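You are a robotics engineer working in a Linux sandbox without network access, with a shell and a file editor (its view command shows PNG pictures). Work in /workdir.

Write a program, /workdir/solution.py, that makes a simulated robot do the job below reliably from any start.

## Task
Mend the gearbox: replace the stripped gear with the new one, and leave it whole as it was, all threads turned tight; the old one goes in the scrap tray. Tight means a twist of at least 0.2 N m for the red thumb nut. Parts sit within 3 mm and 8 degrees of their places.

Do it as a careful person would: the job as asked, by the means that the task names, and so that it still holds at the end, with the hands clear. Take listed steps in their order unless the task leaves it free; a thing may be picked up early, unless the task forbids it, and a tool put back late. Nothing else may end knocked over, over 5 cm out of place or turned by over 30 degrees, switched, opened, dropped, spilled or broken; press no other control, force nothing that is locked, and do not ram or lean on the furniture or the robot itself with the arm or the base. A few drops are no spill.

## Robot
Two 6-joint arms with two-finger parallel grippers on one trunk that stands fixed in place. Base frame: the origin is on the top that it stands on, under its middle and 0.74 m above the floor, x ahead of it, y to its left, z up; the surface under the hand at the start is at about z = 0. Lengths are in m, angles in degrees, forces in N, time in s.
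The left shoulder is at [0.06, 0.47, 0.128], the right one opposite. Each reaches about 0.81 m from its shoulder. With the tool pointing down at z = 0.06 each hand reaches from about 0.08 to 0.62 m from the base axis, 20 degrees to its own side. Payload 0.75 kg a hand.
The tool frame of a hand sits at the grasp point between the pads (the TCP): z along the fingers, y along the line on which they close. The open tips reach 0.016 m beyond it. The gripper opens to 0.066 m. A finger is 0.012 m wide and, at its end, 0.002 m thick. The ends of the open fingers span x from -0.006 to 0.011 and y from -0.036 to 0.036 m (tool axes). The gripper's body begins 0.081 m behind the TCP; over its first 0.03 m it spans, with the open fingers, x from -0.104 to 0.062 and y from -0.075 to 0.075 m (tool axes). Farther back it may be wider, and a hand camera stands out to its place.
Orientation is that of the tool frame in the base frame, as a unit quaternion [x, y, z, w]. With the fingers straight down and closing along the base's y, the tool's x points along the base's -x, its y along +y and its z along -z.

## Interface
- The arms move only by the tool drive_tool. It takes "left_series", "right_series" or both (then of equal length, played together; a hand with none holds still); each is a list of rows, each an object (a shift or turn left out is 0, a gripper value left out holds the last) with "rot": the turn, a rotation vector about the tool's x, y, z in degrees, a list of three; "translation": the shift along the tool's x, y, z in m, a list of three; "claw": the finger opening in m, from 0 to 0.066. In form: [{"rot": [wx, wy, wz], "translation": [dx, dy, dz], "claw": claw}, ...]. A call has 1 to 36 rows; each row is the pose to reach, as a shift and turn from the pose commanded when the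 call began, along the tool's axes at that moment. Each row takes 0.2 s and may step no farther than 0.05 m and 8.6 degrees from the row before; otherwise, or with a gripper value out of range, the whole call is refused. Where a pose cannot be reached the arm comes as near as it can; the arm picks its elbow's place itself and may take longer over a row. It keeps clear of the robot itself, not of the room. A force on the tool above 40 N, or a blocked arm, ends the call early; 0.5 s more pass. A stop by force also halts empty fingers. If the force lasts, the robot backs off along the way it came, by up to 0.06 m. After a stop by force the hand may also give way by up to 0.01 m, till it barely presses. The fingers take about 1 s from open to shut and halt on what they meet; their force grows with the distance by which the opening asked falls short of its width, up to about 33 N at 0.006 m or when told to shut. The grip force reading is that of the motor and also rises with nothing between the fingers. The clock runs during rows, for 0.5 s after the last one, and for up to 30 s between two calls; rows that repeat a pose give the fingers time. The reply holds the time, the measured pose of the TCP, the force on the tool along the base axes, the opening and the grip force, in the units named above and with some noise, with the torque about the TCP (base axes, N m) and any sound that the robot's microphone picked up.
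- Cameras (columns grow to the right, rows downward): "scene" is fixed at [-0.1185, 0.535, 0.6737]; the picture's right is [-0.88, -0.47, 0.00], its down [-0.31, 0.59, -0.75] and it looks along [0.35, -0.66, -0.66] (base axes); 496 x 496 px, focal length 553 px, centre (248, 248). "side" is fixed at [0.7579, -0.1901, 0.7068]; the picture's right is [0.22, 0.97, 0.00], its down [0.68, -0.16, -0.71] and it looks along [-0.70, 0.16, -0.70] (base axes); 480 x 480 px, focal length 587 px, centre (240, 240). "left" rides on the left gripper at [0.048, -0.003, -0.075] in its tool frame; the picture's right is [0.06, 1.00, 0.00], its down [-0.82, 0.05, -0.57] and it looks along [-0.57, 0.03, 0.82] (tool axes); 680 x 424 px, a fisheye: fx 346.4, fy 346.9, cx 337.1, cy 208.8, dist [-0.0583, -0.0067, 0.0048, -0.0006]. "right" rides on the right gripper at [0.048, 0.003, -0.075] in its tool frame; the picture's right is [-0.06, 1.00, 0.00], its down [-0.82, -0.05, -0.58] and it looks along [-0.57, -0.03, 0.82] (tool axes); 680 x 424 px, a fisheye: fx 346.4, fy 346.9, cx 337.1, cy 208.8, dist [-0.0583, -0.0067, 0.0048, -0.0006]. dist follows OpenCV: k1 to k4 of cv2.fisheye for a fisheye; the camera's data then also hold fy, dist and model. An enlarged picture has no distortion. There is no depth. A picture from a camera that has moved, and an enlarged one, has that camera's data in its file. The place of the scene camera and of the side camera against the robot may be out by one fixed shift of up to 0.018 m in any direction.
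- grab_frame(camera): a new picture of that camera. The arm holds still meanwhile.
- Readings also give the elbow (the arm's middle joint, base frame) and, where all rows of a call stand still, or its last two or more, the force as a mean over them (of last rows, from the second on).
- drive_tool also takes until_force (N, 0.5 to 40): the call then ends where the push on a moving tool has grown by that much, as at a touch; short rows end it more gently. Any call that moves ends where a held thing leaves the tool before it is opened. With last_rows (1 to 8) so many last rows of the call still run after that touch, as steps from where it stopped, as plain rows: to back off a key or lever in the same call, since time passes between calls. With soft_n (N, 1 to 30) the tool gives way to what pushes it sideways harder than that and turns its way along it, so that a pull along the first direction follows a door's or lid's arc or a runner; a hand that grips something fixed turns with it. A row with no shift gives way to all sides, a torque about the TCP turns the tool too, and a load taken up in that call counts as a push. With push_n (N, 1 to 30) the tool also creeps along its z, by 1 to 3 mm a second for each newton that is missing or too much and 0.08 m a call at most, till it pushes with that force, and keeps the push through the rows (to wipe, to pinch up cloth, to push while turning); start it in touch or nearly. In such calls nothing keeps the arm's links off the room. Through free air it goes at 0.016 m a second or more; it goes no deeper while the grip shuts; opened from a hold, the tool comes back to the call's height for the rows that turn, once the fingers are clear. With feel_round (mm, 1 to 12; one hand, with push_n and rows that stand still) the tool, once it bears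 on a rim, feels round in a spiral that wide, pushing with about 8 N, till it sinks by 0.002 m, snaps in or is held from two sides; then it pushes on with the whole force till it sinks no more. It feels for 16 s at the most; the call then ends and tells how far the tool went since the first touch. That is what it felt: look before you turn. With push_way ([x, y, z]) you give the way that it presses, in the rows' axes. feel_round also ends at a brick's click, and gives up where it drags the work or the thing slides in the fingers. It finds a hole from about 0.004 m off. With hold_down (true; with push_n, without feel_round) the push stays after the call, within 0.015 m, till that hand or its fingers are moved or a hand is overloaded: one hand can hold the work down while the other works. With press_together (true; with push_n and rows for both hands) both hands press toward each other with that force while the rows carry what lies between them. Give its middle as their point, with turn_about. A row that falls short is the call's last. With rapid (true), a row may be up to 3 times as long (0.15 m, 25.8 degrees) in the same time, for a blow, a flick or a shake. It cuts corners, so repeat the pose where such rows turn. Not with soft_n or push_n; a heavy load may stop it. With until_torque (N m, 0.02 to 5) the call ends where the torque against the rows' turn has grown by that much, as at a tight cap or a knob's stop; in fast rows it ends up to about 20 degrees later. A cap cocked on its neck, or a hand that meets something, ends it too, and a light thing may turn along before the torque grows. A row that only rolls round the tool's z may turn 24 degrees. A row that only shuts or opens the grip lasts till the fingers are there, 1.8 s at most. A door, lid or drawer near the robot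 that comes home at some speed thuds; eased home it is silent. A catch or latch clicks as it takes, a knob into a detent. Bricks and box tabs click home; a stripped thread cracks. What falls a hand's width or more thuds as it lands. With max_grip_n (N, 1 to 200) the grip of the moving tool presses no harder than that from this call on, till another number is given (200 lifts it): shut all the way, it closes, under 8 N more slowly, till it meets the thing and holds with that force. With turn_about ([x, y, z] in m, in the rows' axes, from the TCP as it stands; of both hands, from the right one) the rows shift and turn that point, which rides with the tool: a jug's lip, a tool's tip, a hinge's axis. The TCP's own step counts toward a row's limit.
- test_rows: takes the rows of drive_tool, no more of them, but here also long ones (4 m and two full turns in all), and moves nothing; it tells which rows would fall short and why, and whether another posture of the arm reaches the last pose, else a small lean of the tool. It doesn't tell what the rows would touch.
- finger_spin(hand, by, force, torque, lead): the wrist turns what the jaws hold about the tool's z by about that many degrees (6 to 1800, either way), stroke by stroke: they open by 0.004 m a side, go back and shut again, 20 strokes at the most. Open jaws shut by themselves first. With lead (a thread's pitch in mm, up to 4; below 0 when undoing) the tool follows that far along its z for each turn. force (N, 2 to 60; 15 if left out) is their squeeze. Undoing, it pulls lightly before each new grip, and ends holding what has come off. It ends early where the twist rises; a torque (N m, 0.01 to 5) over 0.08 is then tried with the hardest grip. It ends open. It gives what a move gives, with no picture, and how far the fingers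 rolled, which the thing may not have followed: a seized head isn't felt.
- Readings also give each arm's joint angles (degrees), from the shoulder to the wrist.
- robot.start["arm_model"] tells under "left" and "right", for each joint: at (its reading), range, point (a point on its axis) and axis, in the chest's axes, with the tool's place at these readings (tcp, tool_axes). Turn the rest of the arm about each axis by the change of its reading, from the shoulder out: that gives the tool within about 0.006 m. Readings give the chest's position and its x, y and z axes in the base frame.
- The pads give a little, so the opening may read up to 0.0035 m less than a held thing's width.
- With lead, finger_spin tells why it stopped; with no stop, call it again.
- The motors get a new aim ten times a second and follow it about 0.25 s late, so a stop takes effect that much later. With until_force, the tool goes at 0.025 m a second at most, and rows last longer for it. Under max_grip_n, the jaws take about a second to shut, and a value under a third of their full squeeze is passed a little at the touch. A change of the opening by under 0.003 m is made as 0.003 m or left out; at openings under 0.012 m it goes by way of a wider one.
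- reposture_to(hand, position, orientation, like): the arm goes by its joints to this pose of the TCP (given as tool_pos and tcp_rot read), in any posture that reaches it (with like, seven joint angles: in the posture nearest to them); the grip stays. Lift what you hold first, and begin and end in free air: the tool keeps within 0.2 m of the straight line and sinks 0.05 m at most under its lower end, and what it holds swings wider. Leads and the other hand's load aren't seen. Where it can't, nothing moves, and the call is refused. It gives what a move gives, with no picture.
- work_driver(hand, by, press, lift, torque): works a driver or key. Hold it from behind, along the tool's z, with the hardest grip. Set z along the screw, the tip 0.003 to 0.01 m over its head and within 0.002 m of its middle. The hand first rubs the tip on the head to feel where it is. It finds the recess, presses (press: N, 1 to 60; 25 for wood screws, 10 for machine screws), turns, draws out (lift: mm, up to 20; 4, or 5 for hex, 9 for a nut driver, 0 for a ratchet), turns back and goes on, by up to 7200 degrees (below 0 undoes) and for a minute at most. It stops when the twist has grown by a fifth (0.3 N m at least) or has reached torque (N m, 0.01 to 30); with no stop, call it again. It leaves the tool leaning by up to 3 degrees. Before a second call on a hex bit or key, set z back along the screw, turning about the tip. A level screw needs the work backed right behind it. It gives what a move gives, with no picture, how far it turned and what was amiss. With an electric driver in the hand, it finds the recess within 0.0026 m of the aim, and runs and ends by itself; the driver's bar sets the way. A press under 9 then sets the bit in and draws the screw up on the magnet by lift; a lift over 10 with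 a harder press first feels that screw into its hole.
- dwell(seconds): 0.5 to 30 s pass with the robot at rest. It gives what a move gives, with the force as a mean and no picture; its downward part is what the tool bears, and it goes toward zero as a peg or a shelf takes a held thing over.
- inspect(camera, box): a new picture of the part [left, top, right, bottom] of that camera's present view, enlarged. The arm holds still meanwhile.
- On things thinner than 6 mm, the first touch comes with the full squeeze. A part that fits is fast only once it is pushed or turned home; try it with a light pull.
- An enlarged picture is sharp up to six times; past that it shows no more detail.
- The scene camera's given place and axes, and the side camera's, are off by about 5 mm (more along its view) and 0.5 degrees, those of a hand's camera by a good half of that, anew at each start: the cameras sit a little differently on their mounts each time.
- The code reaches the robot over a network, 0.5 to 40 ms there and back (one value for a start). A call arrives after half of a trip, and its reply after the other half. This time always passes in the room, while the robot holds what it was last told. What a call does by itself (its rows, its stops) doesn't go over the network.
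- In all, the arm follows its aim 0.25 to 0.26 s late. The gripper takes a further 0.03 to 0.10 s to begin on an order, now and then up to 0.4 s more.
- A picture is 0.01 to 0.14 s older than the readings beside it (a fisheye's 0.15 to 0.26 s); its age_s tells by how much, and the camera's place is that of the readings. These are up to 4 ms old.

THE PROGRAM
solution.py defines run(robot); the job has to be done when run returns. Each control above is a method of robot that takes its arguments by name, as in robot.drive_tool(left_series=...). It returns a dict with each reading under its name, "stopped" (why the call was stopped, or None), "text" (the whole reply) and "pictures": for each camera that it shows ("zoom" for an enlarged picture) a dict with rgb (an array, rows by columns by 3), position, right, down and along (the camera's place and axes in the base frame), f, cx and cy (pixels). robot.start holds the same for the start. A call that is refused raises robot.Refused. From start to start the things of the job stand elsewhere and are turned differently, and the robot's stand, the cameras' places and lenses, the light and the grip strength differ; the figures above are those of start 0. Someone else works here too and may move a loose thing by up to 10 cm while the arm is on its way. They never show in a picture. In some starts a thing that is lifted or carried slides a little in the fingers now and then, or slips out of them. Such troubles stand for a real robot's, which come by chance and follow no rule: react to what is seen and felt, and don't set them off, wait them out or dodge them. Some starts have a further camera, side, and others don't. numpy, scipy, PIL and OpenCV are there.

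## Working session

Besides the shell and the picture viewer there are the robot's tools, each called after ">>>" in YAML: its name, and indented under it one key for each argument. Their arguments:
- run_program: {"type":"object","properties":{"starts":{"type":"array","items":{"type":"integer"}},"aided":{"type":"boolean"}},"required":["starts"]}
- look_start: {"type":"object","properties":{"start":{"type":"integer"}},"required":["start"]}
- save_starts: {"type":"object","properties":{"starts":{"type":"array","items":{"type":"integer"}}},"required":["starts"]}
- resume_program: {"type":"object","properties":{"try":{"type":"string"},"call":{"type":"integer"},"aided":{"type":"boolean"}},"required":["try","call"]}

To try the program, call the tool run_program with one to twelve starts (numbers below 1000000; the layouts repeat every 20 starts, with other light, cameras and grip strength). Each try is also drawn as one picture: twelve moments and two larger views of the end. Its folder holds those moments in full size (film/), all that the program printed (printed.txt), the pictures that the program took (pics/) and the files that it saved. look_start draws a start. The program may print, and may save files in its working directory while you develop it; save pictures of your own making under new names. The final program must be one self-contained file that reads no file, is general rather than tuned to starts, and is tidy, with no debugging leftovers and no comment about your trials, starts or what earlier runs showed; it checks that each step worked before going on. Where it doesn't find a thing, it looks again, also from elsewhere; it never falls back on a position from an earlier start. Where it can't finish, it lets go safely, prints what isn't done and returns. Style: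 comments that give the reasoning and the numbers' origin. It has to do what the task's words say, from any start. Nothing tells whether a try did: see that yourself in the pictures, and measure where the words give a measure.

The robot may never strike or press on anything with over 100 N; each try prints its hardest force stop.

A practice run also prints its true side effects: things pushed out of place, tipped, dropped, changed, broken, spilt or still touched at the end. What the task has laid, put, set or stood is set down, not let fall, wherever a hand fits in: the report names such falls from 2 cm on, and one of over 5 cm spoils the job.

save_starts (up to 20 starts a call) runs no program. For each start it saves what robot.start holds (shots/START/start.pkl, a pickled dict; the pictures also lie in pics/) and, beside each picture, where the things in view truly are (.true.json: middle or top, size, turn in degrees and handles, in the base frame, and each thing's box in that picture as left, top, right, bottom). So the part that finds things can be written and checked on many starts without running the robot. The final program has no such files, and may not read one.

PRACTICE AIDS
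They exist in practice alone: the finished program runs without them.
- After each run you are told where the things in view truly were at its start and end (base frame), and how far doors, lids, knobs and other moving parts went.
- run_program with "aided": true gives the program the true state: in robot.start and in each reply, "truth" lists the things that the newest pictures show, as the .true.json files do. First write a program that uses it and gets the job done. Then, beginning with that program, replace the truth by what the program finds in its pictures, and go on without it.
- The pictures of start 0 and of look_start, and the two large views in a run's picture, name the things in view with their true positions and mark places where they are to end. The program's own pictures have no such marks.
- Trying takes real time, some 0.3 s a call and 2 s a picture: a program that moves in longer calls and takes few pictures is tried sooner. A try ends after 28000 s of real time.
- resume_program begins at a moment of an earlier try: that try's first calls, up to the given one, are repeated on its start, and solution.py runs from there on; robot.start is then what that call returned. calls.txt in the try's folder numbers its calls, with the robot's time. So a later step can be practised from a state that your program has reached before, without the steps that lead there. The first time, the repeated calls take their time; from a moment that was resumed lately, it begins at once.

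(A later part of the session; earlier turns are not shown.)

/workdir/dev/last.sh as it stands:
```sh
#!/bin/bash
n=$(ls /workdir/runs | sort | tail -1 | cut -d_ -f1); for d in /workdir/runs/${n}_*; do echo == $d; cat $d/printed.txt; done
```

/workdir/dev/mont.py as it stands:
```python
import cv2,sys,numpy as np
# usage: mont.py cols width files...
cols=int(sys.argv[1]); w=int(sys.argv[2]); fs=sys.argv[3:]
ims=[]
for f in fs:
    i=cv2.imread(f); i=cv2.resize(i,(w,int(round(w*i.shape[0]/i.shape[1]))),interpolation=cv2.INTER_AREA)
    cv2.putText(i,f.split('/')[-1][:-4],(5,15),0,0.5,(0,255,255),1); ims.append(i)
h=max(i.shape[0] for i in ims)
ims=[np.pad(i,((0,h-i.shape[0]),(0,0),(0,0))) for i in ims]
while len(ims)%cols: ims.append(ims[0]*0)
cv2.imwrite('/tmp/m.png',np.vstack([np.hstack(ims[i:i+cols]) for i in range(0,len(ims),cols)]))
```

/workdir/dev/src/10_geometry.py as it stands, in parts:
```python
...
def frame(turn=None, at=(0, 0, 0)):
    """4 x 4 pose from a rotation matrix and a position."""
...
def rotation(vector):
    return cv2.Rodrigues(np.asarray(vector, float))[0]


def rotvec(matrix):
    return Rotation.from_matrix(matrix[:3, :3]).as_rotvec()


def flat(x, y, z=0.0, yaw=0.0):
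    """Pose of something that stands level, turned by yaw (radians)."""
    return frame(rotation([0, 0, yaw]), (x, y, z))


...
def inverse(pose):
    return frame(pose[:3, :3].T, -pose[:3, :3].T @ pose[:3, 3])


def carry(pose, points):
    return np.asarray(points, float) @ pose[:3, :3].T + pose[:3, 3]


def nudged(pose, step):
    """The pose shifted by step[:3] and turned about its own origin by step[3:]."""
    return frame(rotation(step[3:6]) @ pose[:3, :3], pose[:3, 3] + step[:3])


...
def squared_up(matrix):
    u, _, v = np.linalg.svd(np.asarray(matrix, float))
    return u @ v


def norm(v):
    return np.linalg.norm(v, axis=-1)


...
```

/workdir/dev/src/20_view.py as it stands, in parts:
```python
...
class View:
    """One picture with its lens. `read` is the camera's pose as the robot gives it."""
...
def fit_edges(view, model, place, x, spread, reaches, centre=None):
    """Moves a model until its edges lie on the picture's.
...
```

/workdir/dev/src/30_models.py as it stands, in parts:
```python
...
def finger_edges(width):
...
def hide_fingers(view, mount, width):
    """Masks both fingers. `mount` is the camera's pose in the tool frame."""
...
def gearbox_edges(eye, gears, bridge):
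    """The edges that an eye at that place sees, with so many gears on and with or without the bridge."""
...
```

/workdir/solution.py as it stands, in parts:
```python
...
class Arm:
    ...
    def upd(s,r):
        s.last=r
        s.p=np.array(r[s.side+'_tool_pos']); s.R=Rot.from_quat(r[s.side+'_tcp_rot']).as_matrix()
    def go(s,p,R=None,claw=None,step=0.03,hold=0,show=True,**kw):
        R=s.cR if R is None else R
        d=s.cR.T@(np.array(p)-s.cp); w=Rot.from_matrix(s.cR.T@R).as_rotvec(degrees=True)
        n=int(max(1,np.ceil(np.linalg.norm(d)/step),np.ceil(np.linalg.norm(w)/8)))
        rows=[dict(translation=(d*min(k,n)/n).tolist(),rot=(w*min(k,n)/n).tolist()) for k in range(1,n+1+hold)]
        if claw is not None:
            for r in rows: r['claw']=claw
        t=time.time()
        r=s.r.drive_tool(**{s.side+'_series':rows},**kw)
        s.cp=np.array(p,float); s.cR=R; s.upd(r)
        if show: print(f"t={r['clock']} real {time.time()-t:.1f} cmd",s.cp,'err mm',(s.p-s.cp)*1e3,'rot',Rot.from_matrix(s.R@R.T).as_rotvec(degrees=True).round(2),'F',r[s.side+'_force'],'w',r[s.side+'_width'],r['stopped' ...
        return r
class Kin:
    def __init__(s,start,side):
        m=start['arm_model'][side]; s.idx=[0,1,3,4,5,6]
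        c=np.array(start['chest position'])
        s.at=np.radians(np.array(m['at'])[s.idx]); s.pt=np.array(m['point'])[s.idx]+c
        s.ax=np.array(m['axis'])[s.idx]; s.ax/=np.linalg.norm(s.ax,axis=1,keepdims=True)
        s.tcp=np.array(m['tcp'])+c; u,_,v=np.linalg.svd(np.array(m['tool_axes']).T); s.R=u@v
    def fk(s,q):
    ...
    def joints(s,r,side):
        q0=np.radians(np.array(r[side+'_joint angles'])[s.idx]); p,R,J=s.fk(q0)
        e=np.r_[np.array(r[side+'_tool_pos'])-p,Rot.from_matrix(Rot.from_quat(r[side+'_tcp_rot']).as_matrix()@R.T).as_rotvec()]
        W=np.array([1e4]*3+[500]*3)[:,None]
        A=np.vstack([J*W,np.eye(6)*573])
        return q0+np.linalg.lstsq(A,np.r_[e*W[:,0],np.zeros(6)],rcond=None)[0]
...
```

View /tmp/m.png

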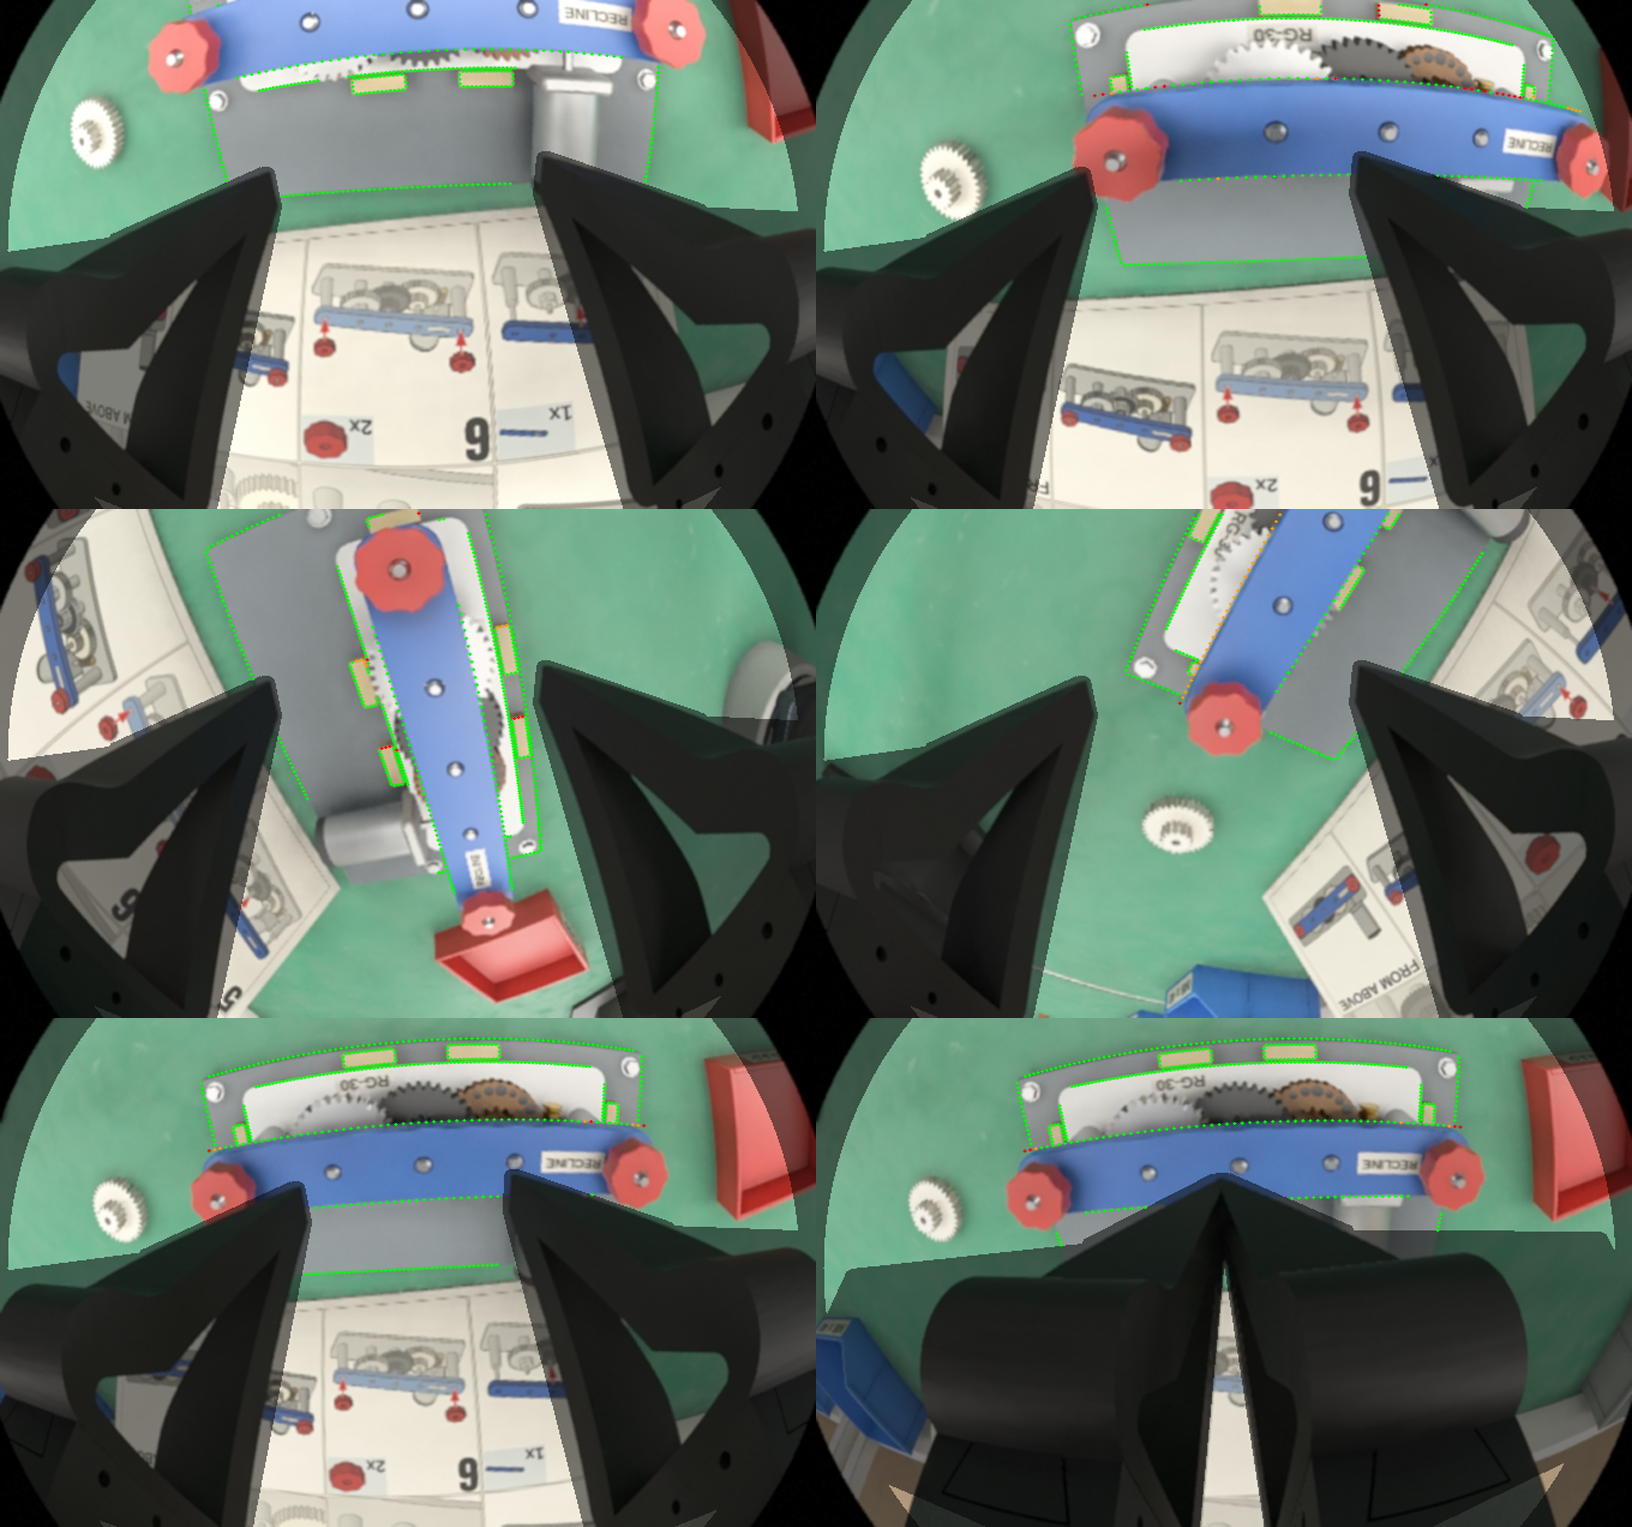

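```bash
cd /workdir; cat > dev/src/50_arm.py <<'E'
# ---------------------------------------------------------------- the arms

DOWN = np.diag([-1.0, 1.0, -1.0])


def upright(x, y, z, yaw=0.0):
    """Tool pose with the fingers straight down; at yaw 0 they close along y and the camera is on the -x side."""
    return frame(rotation([0, 0, yaw]) @ DOWN, (x, y, z))


class Chain:
    """Kinematics of one arm, from the model that the robot gives at the start."""

    JOINTS = [0, 1, 3, 4, 5, 6]  # the third of the seven readings is a dummy

    def __init__(self, start, side):
        model, chest = start["arm_model"][side], np.array(start["chest position"])
        self.zero = np.radians(model["at"])[self.JOINTS]
        self.limits = np.radians(model["range"])[self.JOINTS]
        self.points = np.array(model["point"])[self.JOINTS] + chest
        self.axes = np.array(model["axis"])[self.JOINTS]
        self.axes /= norm(self.axes)[:, None]
        self.home = frame(squared_up(np.array(model["tool_axes"]).T), np.array(model["tcp"]) + chest)

    def forward(self, q):
        """The tool's pose and its Jacobian."""
        turn, shift, axes, points = np.eye(3), np.zeros(3), [], []
        for axis, point, angle in zip(self.axes, self.points, q - self.zero):
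            axes.append(turn @ axis)
            points.append(turn @ point + shift)
            step = rotation(axis * angle)
            shift, turn = shift + turn @ (point - step @ point), turn @ step
        pose = frame(turn, shift) @ self.home
        return pose, np.vstack([np.cross(axes, pose[:3, 3] - np.array(points)).T, np.array(axes).T])

    def pose(self, q):
        return self.forward(q)[0]


class Arm:
    def __init__(self, robot, side):
        self.robot, self.side = robot, side
        self.chain = Chain(robot.start, side)
        self.note(robot.start)
        self.aim = self.q.copy()
        # Command minus angle at which each joint slides, backward and forward.
        self.slip = np.radians([[-0.1, -1.3, -0.7, -0.2, -0.2, -0.2], [0.1, 0.1, 0.2, 0.2, 0.2, 0.2]])
        self.base = np.eye(4)
        self.patch = np.zeros(6)
        sign = 1 if side == "left" else -1
        self.mount = frame(squared_up([[sign * 0.060, -0.8165, -0.5743], [0.9982, sign * 0.049, sign * 0.0347],
                                       [0, -0.5753, 0.818]]), [0.0477, -sign * 0.003, -0.075])

    def note(self, reply):
        """Takes in a reply's readings; joint angles (0.1 degree) and tool pose (0.1 mm) refine each other."""
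        self.reply = reply
        q = np.radians(reply[self.side + "_joint angles"])[Chain.JOINTS]
        read = frame(Rotation.from_quat(reply[self.side + "_tcp_rot"]).as_matrix(), reply[self.side + "_tool_pos"])
        pose, slope = self.chain.forward(q)
        weight = np.array([1e4] * 3 + [500] * 3)
        rows = np.vstack([slope * weight[:, None], 573 * np.eye(6)])
        self.q = q + np.linalg.lstsq(rows, np.r_[weight * gap(read, pose), np.zeros(6)], rcond=None)[0]
        self.width = reply[self.side + "_width"]
        self.force = np.array(reply[self.side + "_force"])

    def tool_at(self, q):
        return nudged(self.base @ self.chain.pose(q), self.patch)

    @property
    def tool(self):
        return self.tool_at(self.q)

    def joints_for(self, goal, q=None):
        q = (self.q if q is None else q).copy()
        turn = np.kron(np.eye(2), self.base[:3, :3])
        for _ in range(40):
            miss = gap(goal, self.tool_at(q))
            if np.abs(miss).max() < 1e-6:
                break
            slope = turn @ self.chain.forward(q)[1]
            q += np.clip(np.linalg.solve(slope.T @ slope + 1e-5 * np.eye(6), slope.T @ miss), -0.3, 0.3)
        return q

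    def play(self, aims, claw=None, **options):
        origin = inverse(self.chain.pose(self.aim))
        rows = []
        for aim in aims:
            step = origin @ self.chain.pose(aim)
            rows.append({"translation": step[:3, 3].tolist(), "rot": np.degrees(rotvec(step)).tolist()})
            if claw is not None:
                rows[-1]["claw"] = float(claw)
        before = self.q
        self.note(self.robot.drive_tool(**{self.side + "_series": rows}, **options))
        self.aim = aims[-1].copy()
        if self.reply["stopped"]:
            print("STOP", self.reply["stopped"])
            self.aim = self.q + self.slip.mean(0)
        return before

    def travel(self, goal, step=0.03, **options):
        start = self.tool
        way = gap(goal, start)
        n = int(max(1, np.ceil(norm(way[:3]) / step), np.ceil(norm(way[3:]) / np.radians(6.5))))
        q, aims = self.q, []
        for k in range(1, n + 1):
            last, q = q, self.joints_for(nudged(start, way * k / n), q)
            lean = np.clip((q - last) / np.radians(0.15), -1, 1)
            aims.append(q + self.slip.mean(0) + lean * np.ptp(self.slip, axis=0) / 2)
        for k in range(0, n, 36):
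            self.play(aims[k:k + 36], **options)

    def settle(self, goal, across=0.0005, height=0.001, tilt=0.5, tries=12):
        for n in range(tries):
            miss = gap(goal, self.tool)
            if norm(miss[:2]) < across and abs(miss[2]) < height and np.degrees(norm(miss[3:])) < tilt:
                break
            want = self.joints_for(goal) - self.q
            move = np.abs(want) > np.radians([0.04, 0.08, 0.08, 0.12, 0.12, 0.2])
            forward = (want > 0).astype(int)
            j = np.arange(6)
            aim = np.where(move, self.q + want + self.slip[forward, j], self.q + self.slip.mean(0))
            before = self.play([aim])
            self.learn(before, move, forward)
        print('settle', n, (gap(goal, self.tool)[:3]*1e3).round(1), np.degrees(gap(goal, self.tool)[3:]).round(2), np.degrees(self.slip).round(2).tolist())

    def learn(self, before, move, forward):
        for j in np.flatnonzero(move):
            self.slip[forward[j], j] = self.aim[j] - self.q[j]
            sign = 2 * forward[j] - 1
            least = np.radians([0.1, 0.8, 0.5, 0.2, 0.2, 0.2][j])
            if self.slip[1, j] - self.slip[0, j] < least:
                self.slip[1 - forward[j], j] = self.slip[forward[j], j] - sign * least

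    def grip(self, width, rows=1, **options):
        self.play([self.aim] * rows, claw=width, **options)

    def picture(self):
        reply = self.robot.grab_frame(camera=self.side)
        view = View(reply["pictures"][self.side])
        if self.side + "_width" in reply:
            self.note(reply)
        return view

    def find_fingers(self, view):
        edges = finger_edges(self.width)
        place = lambda x: (lambda p, t=inverse(nudged(self.mount, x)): carry(t, p))
        fit = fit_edges(view, lambda x: edges, place, np.zeros(6), [0.003] * 3 + [0.005] * 3, (20, 8, 4, 3))
        print('fingers', fit.x[:3]*1e3, fit.share)
        self.mount = nudged(self.mount, fit.x)

    def look(self, gears, bridge, reaches=(10, 5, 3, 3), spread=(0.003, 0.01)):
        view = self.picture()
        hide_fingers(view, self.mount, self.width)
        tool = self.tool
        camera = lambda x: nudged(tool, x) @ self.mount
        place = lambda x: (lambda p, t=inverse(camera(x)): carry(t, p))
        fit = fit_edges(view, lambda x: gearbox_edges(camera(x)[:3, 3], gears, bridge), place, np.zeros(6),
                        np.repeat(spread, 3), reaches)
        self.patch = gap(nudged(tool, fit.x), self.base @ self.chain.pose(self.q))
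        print('look', (fit.x[:3]*1e3).round(2), np.degrees(fit.x[3:]).round(2), 'patch', (self.patch[:3]*1e3).round(1), np.degrees(self.patch[3:]).round(2), fit.met, round(fit.share,2), 'tool',self.tool[:3,3]*1e3)
        return view


E
cat > dev/build.sh <<'E'
#!/bin/bash
# build.sh [experiment.py]: sources + experiment -> solution.py
cd /workdir; cat dev/src/*.py $1 > solution.py; python3 -m py_compile solution.py && rm -rf __pycache__
E
chmod +x dev/build.sh
cat > dev/e1.py <<'E'
np.set_printoptions(precision=3,suppress=True,linewidth=200)
def brief(r,side='right'):
    return {k:v for k,v in r.items() if k not in('pictures','text','chest position','chest axes','truth') and not k.startswith('left' if side=='right' else 'right') and 'elbow' not in k}
def run(robot):
    a=Arm(robot,'right'); a.base=flat(-.25,.05); a.patch=np.r_[.006,-.005,0,np.radians([-2,-.7,-1.6])]
    a.find_fingers(View(robot.start['pictures']['right']))
    a.travel(upright(-.02,-.084,.14)); a.settle(upright(-.02,-.084,.14),.002,.002)
    a.look(3,True)
    a.travel(upright(.001,-.084,.115)); a.settle(upright(.001,-.084,.115),.001,.002)
    a.look(3,True)
    a.travel(upright(.001,-.084,.0925),step=.008); a.settle(upright(.001,-.084,.0925))
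    a.look(3,True)
    robot.inspect(camera='right',box=[240,80,440,280])
    for i in range(3):
        r=robot.finger_spin(hand='right',by=-720,lead=-0.8,force=20,torque=1.0); print(brief(r)); a.note(r); print(a.tool[:3,3]*1e3)
        a.look(3,True)
        robot.inspect(camera='side',box=[165,265,235,335])
E
dev/build.sh dev/e1.py
```

```text
(no output)
```

>>> run_program:
  starts: [0]

```text
start 0: the program ran to its end; ended at 233 s after 33 calls; force stops 0; side effects: none; picture: runs/010_start0/film.png
truly, at the start (base frame, m): new gear middle [0.281, -0.282, 0.011], turned -120.0 degrees; middle gear middle [0.25, -0.052, 0.042], turned -90.0 degrees; output gear middle [0.25, -0.088, 0.053], turned -90.0 degrees; bearing bridge middle [0.25, -0.05, 0.07], turned -90.0 degrees; red thumb nut middle [0.25, 0.034, 0.081], turned -90.0 degrees; red thumb nut middle [0.25, -0.134, 0.081], turned -90.0 degrees; stripped gear middle [0.25, -0.016, 0.031], turned -90.0 degrees; scrap tray top [0.233, 0.209, 0.004], turned -72.0 degrees; leaflet middle [0.47, -0.124, 0.133], turned -86.0 degrees; scrap tray middle [0.233, 0.209, 0.015], turned -72.0 degrees; gearbox case middle [0.281, -0.05, 0.05], turned -90.0 degrees
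truly, at the end (base frame, m): new gear middle [0.281, -0.282, 0.011], turned -120.0 degrees; middle gear middle [0.25, -0.051, 0.042], turned -90.0 degrees; output gear middle [0.251, -0.088, 0.053], turned -52.0 degrees; bearing bridge middle [0.25, -0.05, 0.07], turned -90.0 degrees; red thumb nut middle [0.25, 0.034, 0.081], turned -90.0 degrees; red thumb nut middle [0.25, -0.134, 0.082], turned -143.0 degrees; stripped gear middle [0.25, -0.016, 0.031], turned -90.0 degrees; scrap tray top [0.233, 0.209, 0.004], turned -72.0 degrees; gearbox case middle [0.281, -0.05, 0.05], turned -90.0 degrees; leaflet middle [0.47, -0.124, 0.133], turned -86.0 degrees; scrap tray middle [0.233, 0.209, 0.015], turned -72.0 degrees
fingers [-1.249 -0.787  1.231] 0.9838709677419355
settle 4 [-0.6 -0.2  0.9] [0.29 0.11 0.01] [[-0.2, -1.55, -0.59, -0.2, -0.05, -0.58], [0.05, 0.6, 0.25, 0.59, 0.15, 0.26]]
look [ 0.66  0.25 -0.62] [-0.01  0.21  0.16] patch [ 6.7 -4.7 -0.6] [-2.02 -0.49 -1.44] 460 0.99 tool [-18.735 -83.551 138.48 ]
settle 1 [-0.7  0.7  0.5] [ 0.02  0.07 -0.13] [[-0.1, -1.55, -0.74, -0.2, -0.05, -0.58], [0.05, 0.63, 0.25, 0.59, 0.15, 0.26]]
look [-1.96  0.41 -0.24] [-0.01 -0.09  0.46] patch [ 4.7 -4.3 -0.9] [-2.02 -0.59 -0.98] 432 0.94 tool [ -0.295 -84.334 114.235]
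settle 11 [-0.4  0.3  0.2] [0.02 0.06 0.11] [[-0.36, -1.55, -0.39, 0.06, -0.08, -0.51], [0.11, 0.63, 0.44, 0.47, 0.25, 0.26]]
look [-0.08  0.47  0.1 ] [-0.06  0.13  0.02] patch [ 4.6 -3.9 -0.8] [-2.08 -0.46 -0.95] 384 0.94 tool [  1.316 -83.867  92.43 ]
{'stopped': None, 'clock': 88.0, 'right_tool_pos': [0.2477, -0.1264, 0.0907], 'right_tcp_rot': [0.882, 0.47, 0.01, -0.012], 'right_force': [-0.5, -2.0, 0.4], 'right_mean force': [-0.34, -1.6, -0.25], 'right_torque': [0.0, 0.06, 0.01], 'right_width': 0.066, 'right_gripper_force': 0.1, 'right_joint angles': [61.1, 10.1, 0.0, 104.0, 0.6, 64.2, -175.4], 'fingers rolled': -213.0, 'strokes': 4}
[  2.318 -80.288  89.942]
look [-0.39 -0.82  1.26] [ 0.05  0.43 -0.05] patch [ 4.2 -4.7  0.5] [-2.03 -0.03 -1.  ] 112 0.92 tool [  1.93  -81.104  91.206]
{'stopped': None, 'clock': 165.1, 'right_tool_pos': [0.2477, -0.1266, 0.091], 'right_tcp_rot': [0.934, 0.357, 0.009, -0.002], 'right_force': [-1.1, 0.1, -1.0], 'right_mean force': [-0.27, 0.6, 0.04], 'right_torque': [-0.07, 0.02, 0.0], 'right_width': 0.066, 'right_gripper_force': 0.0, 'right_joint angles': [61.6, 10.6, 0.0, 103.2, -0.6, 65.3, -160.0], 'fingers rolled': -93.0, 'strokes': 2}
[  1.94  -81.282  91.506]
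look [ 0.27 -0.29  0.13] [0.09 0.41 0.  ] patch [ 4.5 -5.   0.6] [-1.94  0.38 -0.99] 121 0.92 tool [  2.21  -81.568  91.633]
{'stopped': None, 'clock': 232.5, 'right_tool_pos': [0.2432, -0.1246, 0.0322], 'right_tcp_rot': [0.867, 0.497, 0.013, 0.009], 'right_force': [-1.0, -0.4, 1.5], 'right_mean force': [-1.75, -1.29, 3.59], 'right_torque': [-0.18, 0.15, -0.02], 'right_width': 0.066, 'right_gripper_force': 0.1, 'right_joint angles': [62.9, 16.0, 0.0, 108.1, -2.1, 55.1, -175.6], 'fingers rolled': -3.0, 'strokes': 3}
[ -2.286 -79.571  32.816]
look [-0.48  0.81  0.14] [-0.17 -0.27 -0.02] patch [ 4.  -4.2  0.8] [-2.11  0.11 -1.02] 64 0.67 tool [ -2.762 -78.761  32.957]
```

```bash
cd /workdir; dev/last.sh | head -8;  python3 dev/mont.py 3 500 $(ls runs/010*/pics/*{right,zoom}.png | sort| tail -n +4)
```

```text
== /workdir/runs/010_start0
fingers [-1.249 -0.787  1.231] 0.9838709677419355
settle 4 [-0.6 -0.2  0.9] [0.29 0.11 0.01] [[-0.2, -1.55, -0.59, -0.2, -0.05, -0.58], [0.05, 0.6, 0.25, 0.59, 0.15, 0.26]]
look [ 0.66  0.25 -0.62] [-0.01  0.21  0.16] patch [ 6.7 -4.7 -0.6] [-2.02 -0.49 -1.44] 460 0.99 tool [-18.735 -83.551 138.48 ]
settle 1 [-0.7  0.7  0.5] [ 0.02  0.07 -0.13] [[-0.1, -1.55, -0.74, -0.2, -0.05, -0.58], [0.05, 0.63, 0.25, 0.59, 0.15, 0.26]]
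look [-1.96  0.41 -0.24] [-0.01 -0.09  0.46] patch [ 4.7 -4.3 -0.9] [-2.02 -0.59 -0.98] 432 0.94 tool [ -0.295 -84.334 114.235]
settle 11 [-0.4  0.3  0.2] [0.02 0.06 0.11] [[-0.36, -1.55, -0.39, 0.06, -0.08, -0.51], [0.11, 0.63, 0.44, 0.47, 0.25, 0.26]]
look [-0.08  0.47  0.1 ] [-0.06  0.13  0.02] patch [ 4.6 -3.9 -0.8] [-2.08 -0.46 -0.95] 384 0.94 tool [  1.316 -83.867  92.43 ]
```

View /tmp/m.png

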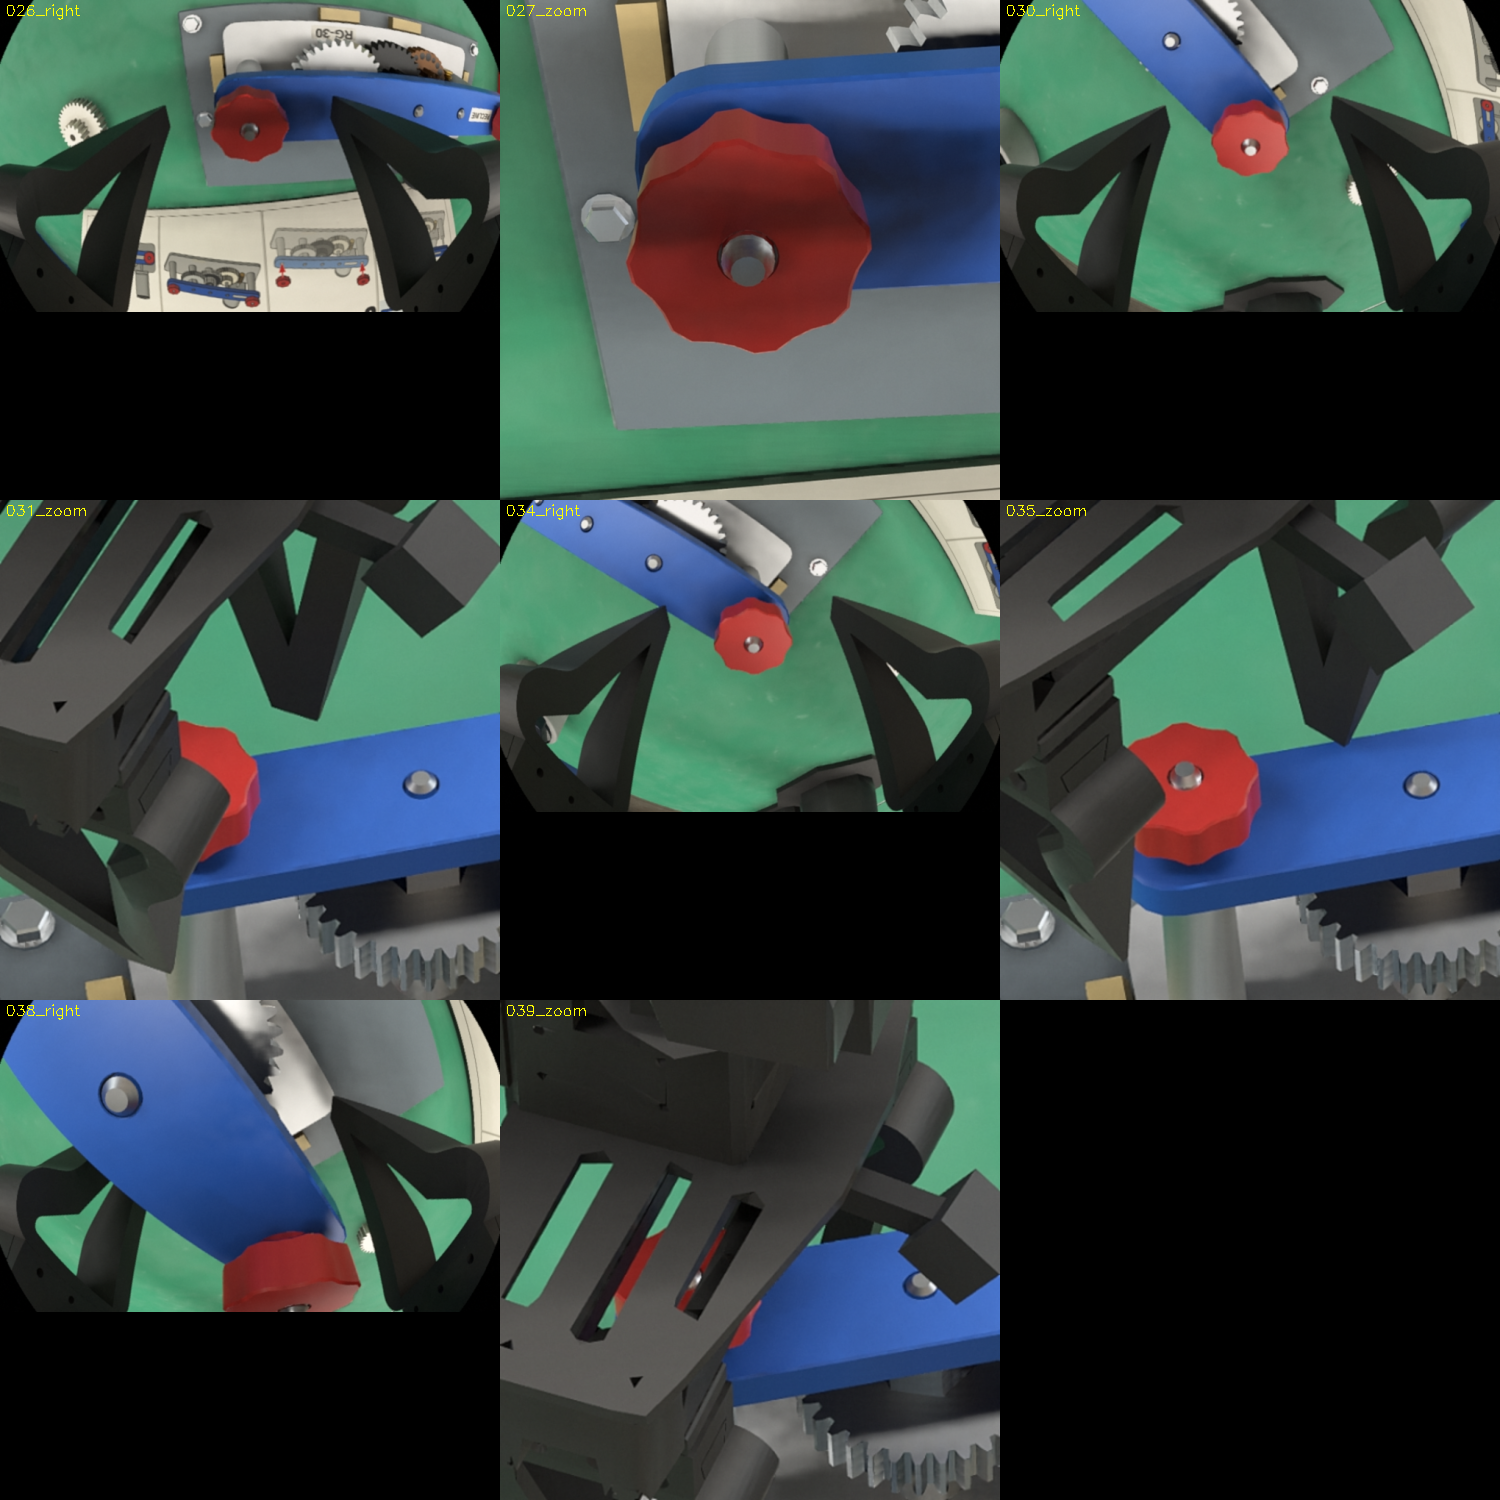

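```bash
cd /workdir; cat > dev/e1.py <<'E'
np.set_printoptions(precision=3,suppress=True,linewidth=200)
import time
def tr(r,*names):
    return [(t['name'][:6],t['centre'],t['yaw'],t['tilt']) for t in r.get('truth',[]) if t['name'] in names and 'centre' in t]
def run(robot):
    a=Arm(robot,'right'); a.base=flat(-.25,.05); a.patch=np.r_[.006,-.005,0,np.radians([-2,-.7,-1.6])]
    a.find_fingers(View(robot.start['pictures']['right']))
    Y=np.radians(-90)
    a.travel(upright(0,-.084,.125,0)); a.settle(upright(0,-.084,.125,0),.002,.002)
    a.look(3,True)
    a.travel(upright(0,-.084,.115,Y)); a.settle(upright(0,-.084,.115,Y),.001,.002)
    a.look(3,True)
    a.travel(upright(0,-.084,.0925,Y),step=.008,claw=.04); a.settle(upright(0,-.084,.0925,Y))
    a.look(3,True)
    for i in range(40):
        t=time.time()
        roll=lambda d,**k: dict(rot=[0,0,d],**k)
        rows=[roll(0,claw=0)]+[roll(-22.5*k) for k in range(1,9)]+[roll(-180)]
        r=robot.drive_tool(right_series=rows); a.note(r); w=a.width; p=a.tool[:3,3]*1e3; f=a.force; tq=r['right_torque'][2]
        rows=[roll(0,claw=.037)]+[roll(22.5*k,translation=[0,0,-.0005]) for k in range(1,9)]
        r2=robot.drive_tool(right_series=rows); a.note(r2)
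        a.aim=a.joints_for(nudged(a.tool_at(a.aim),np.r_[0,0,.0005,0,0,0]),a.aim)
        s=''
        if i%3==2: s=tr(robot.grab_frame(camera='right'),'red thumb nut')
        print(i,r2['clock'],round(time.time()-t,1),r['stopped'],w,p.round(1),f,tq,(a.tool[:3,3]*1e3).round(1),s)
E
dev/build.sh dev/e1.py
```

```text
(no output)
```

>>> run_program:
  starts: [0]
  aided: true

```text
start 0: the program ran to its end; ended at 228 s after 107 calls; force stops 0; side effects: none; picture: runs/011_start0/film.png
truly, at the start (base frame, m): new gear middle [0.281, -0.282, 0.011], turned -120.0 degrees; middle gear middle [0.25, -0.052, 0.042], turned -90.0 degrees; output gear middle [0.25, -0.088, 0.053], turned -90.0 degrees; bearing bridge middle [0.25, -0.05, 0.07], turned -90.0 degrees; red thumb nut middle [0.25, 0.034, 0.081], turned -90.0 degrees; red thumb nut middle [0.25, -0.134, 0.081], turned -90.0 degrees; stripped gear middle [0.25, -0.016, 0.031], turned -90.0 degrees; scrap tray top [0.233, 0.209, 0.004], turned -72.0 degrees; leaflet middle [0.47, -0.124, 0.133], turned -86.0 degrees; scrap tray middle [0.233, 0.209, 0.015], turned -72.0 degrees; gearbox case middle [0.281, -0.05, 0.05], turned -90.0 degrees
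truly, at the end (base frame, m): new gear middle [0.281, -0.282, 0.011], turned -120.0 degrees; middle gear middle [0.25, -0.052, 0.042], turned -90.0 degrees; output gear middle [0.25, -0.088, 0.053], turned -90.0 degrees; bearing bridge middle [0.25, -0.05, 0.07], turned -90.0 degrees; red thumb nut middle [0.25, 0.034, 0.081], turned -90.0 degrees; red thumb nut middle [0.249, -0.134, 0.087], turned -125.0 degrees; stripped gear middle [0.25, -0.016, 0.031], turned -90.0 degrees; scrap tray top [0.233, 0.209, 0.004], turned -72.0 degrees; gearbox case middle [0.281, -0.05, 0.05], turned -90.0 degrees; leaflet middle [0.47, -0.124, 0.133], turned -86.0 degrees; scrap tray middle [0.233, 0.209, 0.015], turned -72.0 degrees
.01 [  0.  -84.3  99.2] 
19 120.7 9.1 None 0.0258 [  0.1 -84.3  99.4] [-1.7 -0.9  0.1] -0.02 [ -0.2 -85.1  99.6] 
20 126.0 10.5 None 0.0262 [ -0.  -83.5 100.3] [ 0.7  1.7 -0.7] -0.03 [ -0.8 -85.1 100.4] [('red th', [0.25, 0.034, 0.081], -90.0, 0), ('red th', [0.25, -0.135, 0.087], 79.0, 0)]
21 131.3 8.8 None 0.0262 [ -0.1 -84.  101. ] [ 1.8  5.9 -0.3] -0.01 [  0.  -85.2 100.7] 
22 136.6 7.3 None 0.0262 [ -0.  -84.  101.2] [ 1.2  2.7 -1.3] 0.02 [ -0.  -85.  101.1] 
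23 141.9 9.6 None 0.0262 [ -0.2 -84.5 101.5] [-0.4  2.2 -0.6] -0.02 [ -0.1 -84.9 101.5] [('red th', [0.25, 0.034, 0.081], -90.0, 0), ('red th', [0.249, -0.135, 0.087], -104.0, 0)]
24 147.3 9.4 None 0.0262 [ -0.2 -84.2 102.3] [ 1.   4.7 -0.4] -0.03 [  0.1 -85.  101.8] 
25 152.8 9.0 None 0.0262 [ -0.2 -84.  103. ] [0.1 2.4 0.8] 0.01 [ -0.4 -85.1 102.9] 
26 158.3 10.2 None 0.0262 [ -0.3 -83.3 103.5] [ 0.4  1.3 -0.3] -0.07 [ -0.2 -85.1 103.7] [('red th', [0.25, 0.034, 0.081], -90.0, 0), ('red th', [0.25, -0.134, 0.087], 73.0, 0)]
27 163.6 8.2 None 0.0262 [  0.1 -83.9 104. ] [ 1.6  2.8 -0.8] -0.04 [ -0.6 -85.  104.1] 
28 168.9 8.8 None 0.0262 [ -0.2 -83.6 104.6] [ 0.6  3.  -0.1] 0.01 [ -0.3 -85.1 104.7] 
29 174.2 9.5 None 0.0262 [ -0.4 -83.9 105. ] [-0.1  1.5  1. ] 0.0 [ -0.2 -84.5 105.2] [('red th', [0.25, 0.034, 0.081], -90.0, 0), ('red th', [0.249, -0.135, 0.087], -110.0, 0)]
30 179.6 7.1 None 0.0262 [ -0.2 -84.2 105.5] [-0.6 -0.3  0.3] -0.04 [ -0.2 -84.7 105.6] 
31 184.9 7.6 None 0.0265 [ -0.5 -84.1 105.9] [2.3 4.8 0.2] 0.01 [ -0.1 -85.  105.8] 
32 190.2 8.0 None 0.0265 [ -0.1 -83.7 106.2] [-0.3  1.3  0.2] -0.02 [ -0.3 -84.7 106.1] [('red th', [0.25, 0.034, 0.081], -90.0, 0), ('red th', [0.249, -0.134, 0.087], 68.0, 0)]
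33 195.7 7.3 None 0.0262 [ -0.4 -84.1 106.7] [2.6 8.3 2.1] -0.03 [ -0.2 -84.7 106.8] 
34 201.0 5.1 None 0.0262 [ -0.1 -84.2 107. ] [-1.5 -2.1  1.2] -0.01 [ -0.4 -84.7 107.4] 
35 206.4 6.8 None 0.0262 [ -0.4 -84.2 107.7] [0.  0.  0.2] -0.05 [ -0.3 -85.2 107.8] [('red th', [0.25, 0.034, 0.081], -90.0, 0), ('red th', [0.249, -0.135, 0.087], -114.0, 0)]
36 211.7 5.6 None 0.0262 [ -0.3 -83.8 107.9] [1.1 3.6 0.4] -0.03 [ -0.7 -84.8 108. ] 
37 217.2 6.1 None 0.0262 [ -0.3 -84.3 108.3] [ 2.6  4.3 -0.2] 0.0 [ -0.6 -85.2 108.4] 
38 222.5 7.6 None 0.0262 [ -0.2 -83.7 109.3] [ 0.3  2.  -0.8] -0.01 [  0.1 -84.2 109.4] [('red th', [0.25, 0.034, 0.081], -90.0, 0), ('red th', [0.249, -0.134, 0.087], 62.0, 0)]
39 228.1 7.2 None 0.0258 [ -0.1 -84.2 109.5] [-2.  -0.6  1.2] -0.02 [  0.3 -84.7 109.7]
```

```bash
cd /workdir; dev/last.sh | head -32 | cut -c1-220;  python3 dev/mont.py 4 420 $(ls runs/011*/pics/*right.png | sort| tail -n +3)
```

```text
== /workdir/runs/011_start0
fingers [-1.249 -0.787  1.231] 0.9838709677419355
settle 3 [-1.   1.3  0.8] [ 0.16 -0.03 -0.12] [[-0.22, -1.3, -0.82, -0.2, 0.17, -0.63], [0.1, 0.8, 0.11, 0.6, 0.37, 0.2]]
look [-1.1   0.91 -1.39] [0.27 0.06 0.55] patch [ 4.9 -4.1 -1.4] [-1.73 -0.64 -1.05] 431 0.92 tool [ -0.089 -84.374 122.813]
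settle 1 [-0.9 -0.4 -1.1] [ 0.09  0.13 -0.24] [[-0.22, -1.3, -0.82, -0.2, -0.09, -0.45], [0.1, 0.73, 0.44, 0.6, 0.37, 0.2]]
look [-0.18 -1.17  2.5 ] [-0.14  0.27 -0.14] patch [ 4.7 -5.3  1.1] [-1.88 -0.37 -1.18] 143 0.98 tool [  0.714 -84.759 118.614]
settle 4 [-0.4  0.3  0.1] [ 0.08  0.05 -0.3 ] [[-0.22, -1.3, -0.62, -0.2, -0.09, -0.32], [0.17, 0.75, 0.17, 0.6, 0.35, 0.17]]
look [-0.07  1.21 -1.3 ] [-0.11  0.17  0.21] patch [ 4.6 -4.  -0.2] [-1.99 -0.2  -0.97] 120 0.98 tool [  0.356 -83.046  91.1  ]
0 18.3 11.0 None 0.0262 [  0.9 -84.5  91.2] [ 0.1  1.3 -0.2] 0.01 [ -0.1 -83.8  91.1] 
1 23.6 11.2 None 0.0262 [  0.2 -83.5  91.6] [ 2.6  4.5 -0.1] -0.08 [ -0.6 -84.   91.3] 
2 28.9 12.3 None 0.0258 [  0.  -83.7  92. ] [-1.  -0.5 -0.4] -0.08 [  0.2 -84.2  92.1] [('red th', [0.25, 0.034, 0.081], -90.0, 0), ('red th', [0.25, -0.134, 0.083], 88.0, 0)]
3 34.6 11.3 None 0.0258 [  0.2 -84.2  92.4] [-0.7  0.6  0.9] -0.02 [  0.1 -84.4  92.4] 
4 40.0 8.2 None 0.0258 [  0.1 -84.   92.9] [ 1.   2.5 -0.2] -0.05 [ -0.8 -83.7  93. ] 
5 45.4 10.7 None 0.0258 [ -0.1 -84.3  93.3] [-0.6  0.9  0.8] -0.02 [ -0.3 -84.7  93.4] [('red th', [0.25, 0.034, 0.081], -90.0, 0), ('red th', [0.25, -0.134, 0.084], -94.0, 0)]
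6 50.9 7.6 None 0.0258 [  0.  -84.   94.1] [-1.1  0.6  0.5] -0.02 [ -0.1 -84.6  93.7] 
7 56.2 8.5 None 0.0258 [ -0.2 -83.9  94.4] [-1.8 -0.3 -0.2] -0.07 [  0.1 -84.4  94.5] 
8 61.5 9.3 None 0.0258 [  0.1 -84.2  94.9] [1.7 1.9 0.4] -0.04 [ -0.2 -84.5  94.7] [('red th', [0.25, 0.034, 0.081], -90.0, 0), ('red th', [0.25, -0.134, 0.086], 83.0, 0)]
9 67.0 5.6 None 0.0258 [ -0.  -83.7  95.6] [ 1.2  3.3 -0.3] -0.03 [  0.  -84.5  95.4] 
10 72.5 8.4 None 0.0258 [  0.1 -83.9  96. ] [ 0.6  2.4 -0.3] -0.07 [ -0.2 -84.9  95.9] 
11 77.9 9.5 None 0.0258 [ -0.2 -83.8  96.6] [-1.2  0.6 -0.7] -0.04 [ -0.1 -83.9  96.5] [('red th', [0.25, 0.034, 0.081], -90.0, 0), ('red th', [0.249, -0.134, 0.087], -98.0, 0)]
12 83.3 5.6 None 0.0258 [  0.1 -84.2  96.7] [-0.9  0.   0.6] -0.04 [  0.  -85.3  96.8] 
13 88.5 6.1 None 0.0258 [  0.1 -83.8  97.8] [-0.9 -0.6  0.6] -0.05 [ -0.1 -84.4  97.8] 
14 94.0 7.4 None 0.0258 [  0.1 -84.   98.1] [1.9 4.3 2.5] -0.04 [ -0.2 -84.8  98.1] [('red th', [0.25, 0.034, 0.081], -90.0, 0), ('red th', [0.25, -0.134, 0.087], 82.0, 0)]
15 99.3 5.2 None 0.0258 [ -0.1 -83.9  98.5] [-2.2 -1.6  0.1] 0.0 [  0.7 -84.3  98.5] 
16 104.6 6.4 None 0.0258 [ -0.1 -84.3  98.6] [ 0.3 -0.3 -0.7] -0.02 [ -0.5 -85.1  98.5] 
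17 109.9 8.7 None 0.0258 [ -0.2 -83.9  99.4] [ 2.   3.7 -0.5] -0.03 [  0.2 -84.1  99.3] [('red th', [0.25, 0.034, 0.081], -90.0, 0), ('red th', [0.249, -0.135, 0.087], -100.0, 0)]
18 115.4 8.8 None 0.0258 [  0.  -84.7  99.2] [ 0.   1.1 -1.2] -0.01 [  0.  -84.3  99.2] 
19 120.7 9.1 None 0.0258 [  0.1 -84.3  99.4] [-1.7 -0.9  0.1] -0.02 [ -0.2 -85.1  99.6] 
20 126.0 10.5 None 0.0262 [ -0.  -83.5 100.3] [ 0.7  1.7 -0.7] -0.03 [ -0.8 -85.1 100.4] [('red th', [0.25, 0.034, 0.081], -90.0, 0), ('red th', [0.25, -0.135, 0.087], 79.0, 0)]
21 131.3 8.8 None 0.0262 [ -0.1 -84.  101. ] [ 1.8  5.9 -0.3] -0.01 [  0.  -85.2 100.7] 
22 136.6 7.3 None 0.0262 [ -0.  -84.  101.2] [ 1.2  2.7 -1.3] 0.02 [ -0.  -85.  101.1] 
23 141.9 9.6 None 0.0262 [ -0.2 -84.5 101.5] [-0.4  2.2 -0.6] -0.02 [ -0.1 -84.9 101.5] [('red th', [0.25, 0.034, 0.081], -90.0, 0), ('red th', [0.249, -0.135, 0.087], -104.0, 0)]
```

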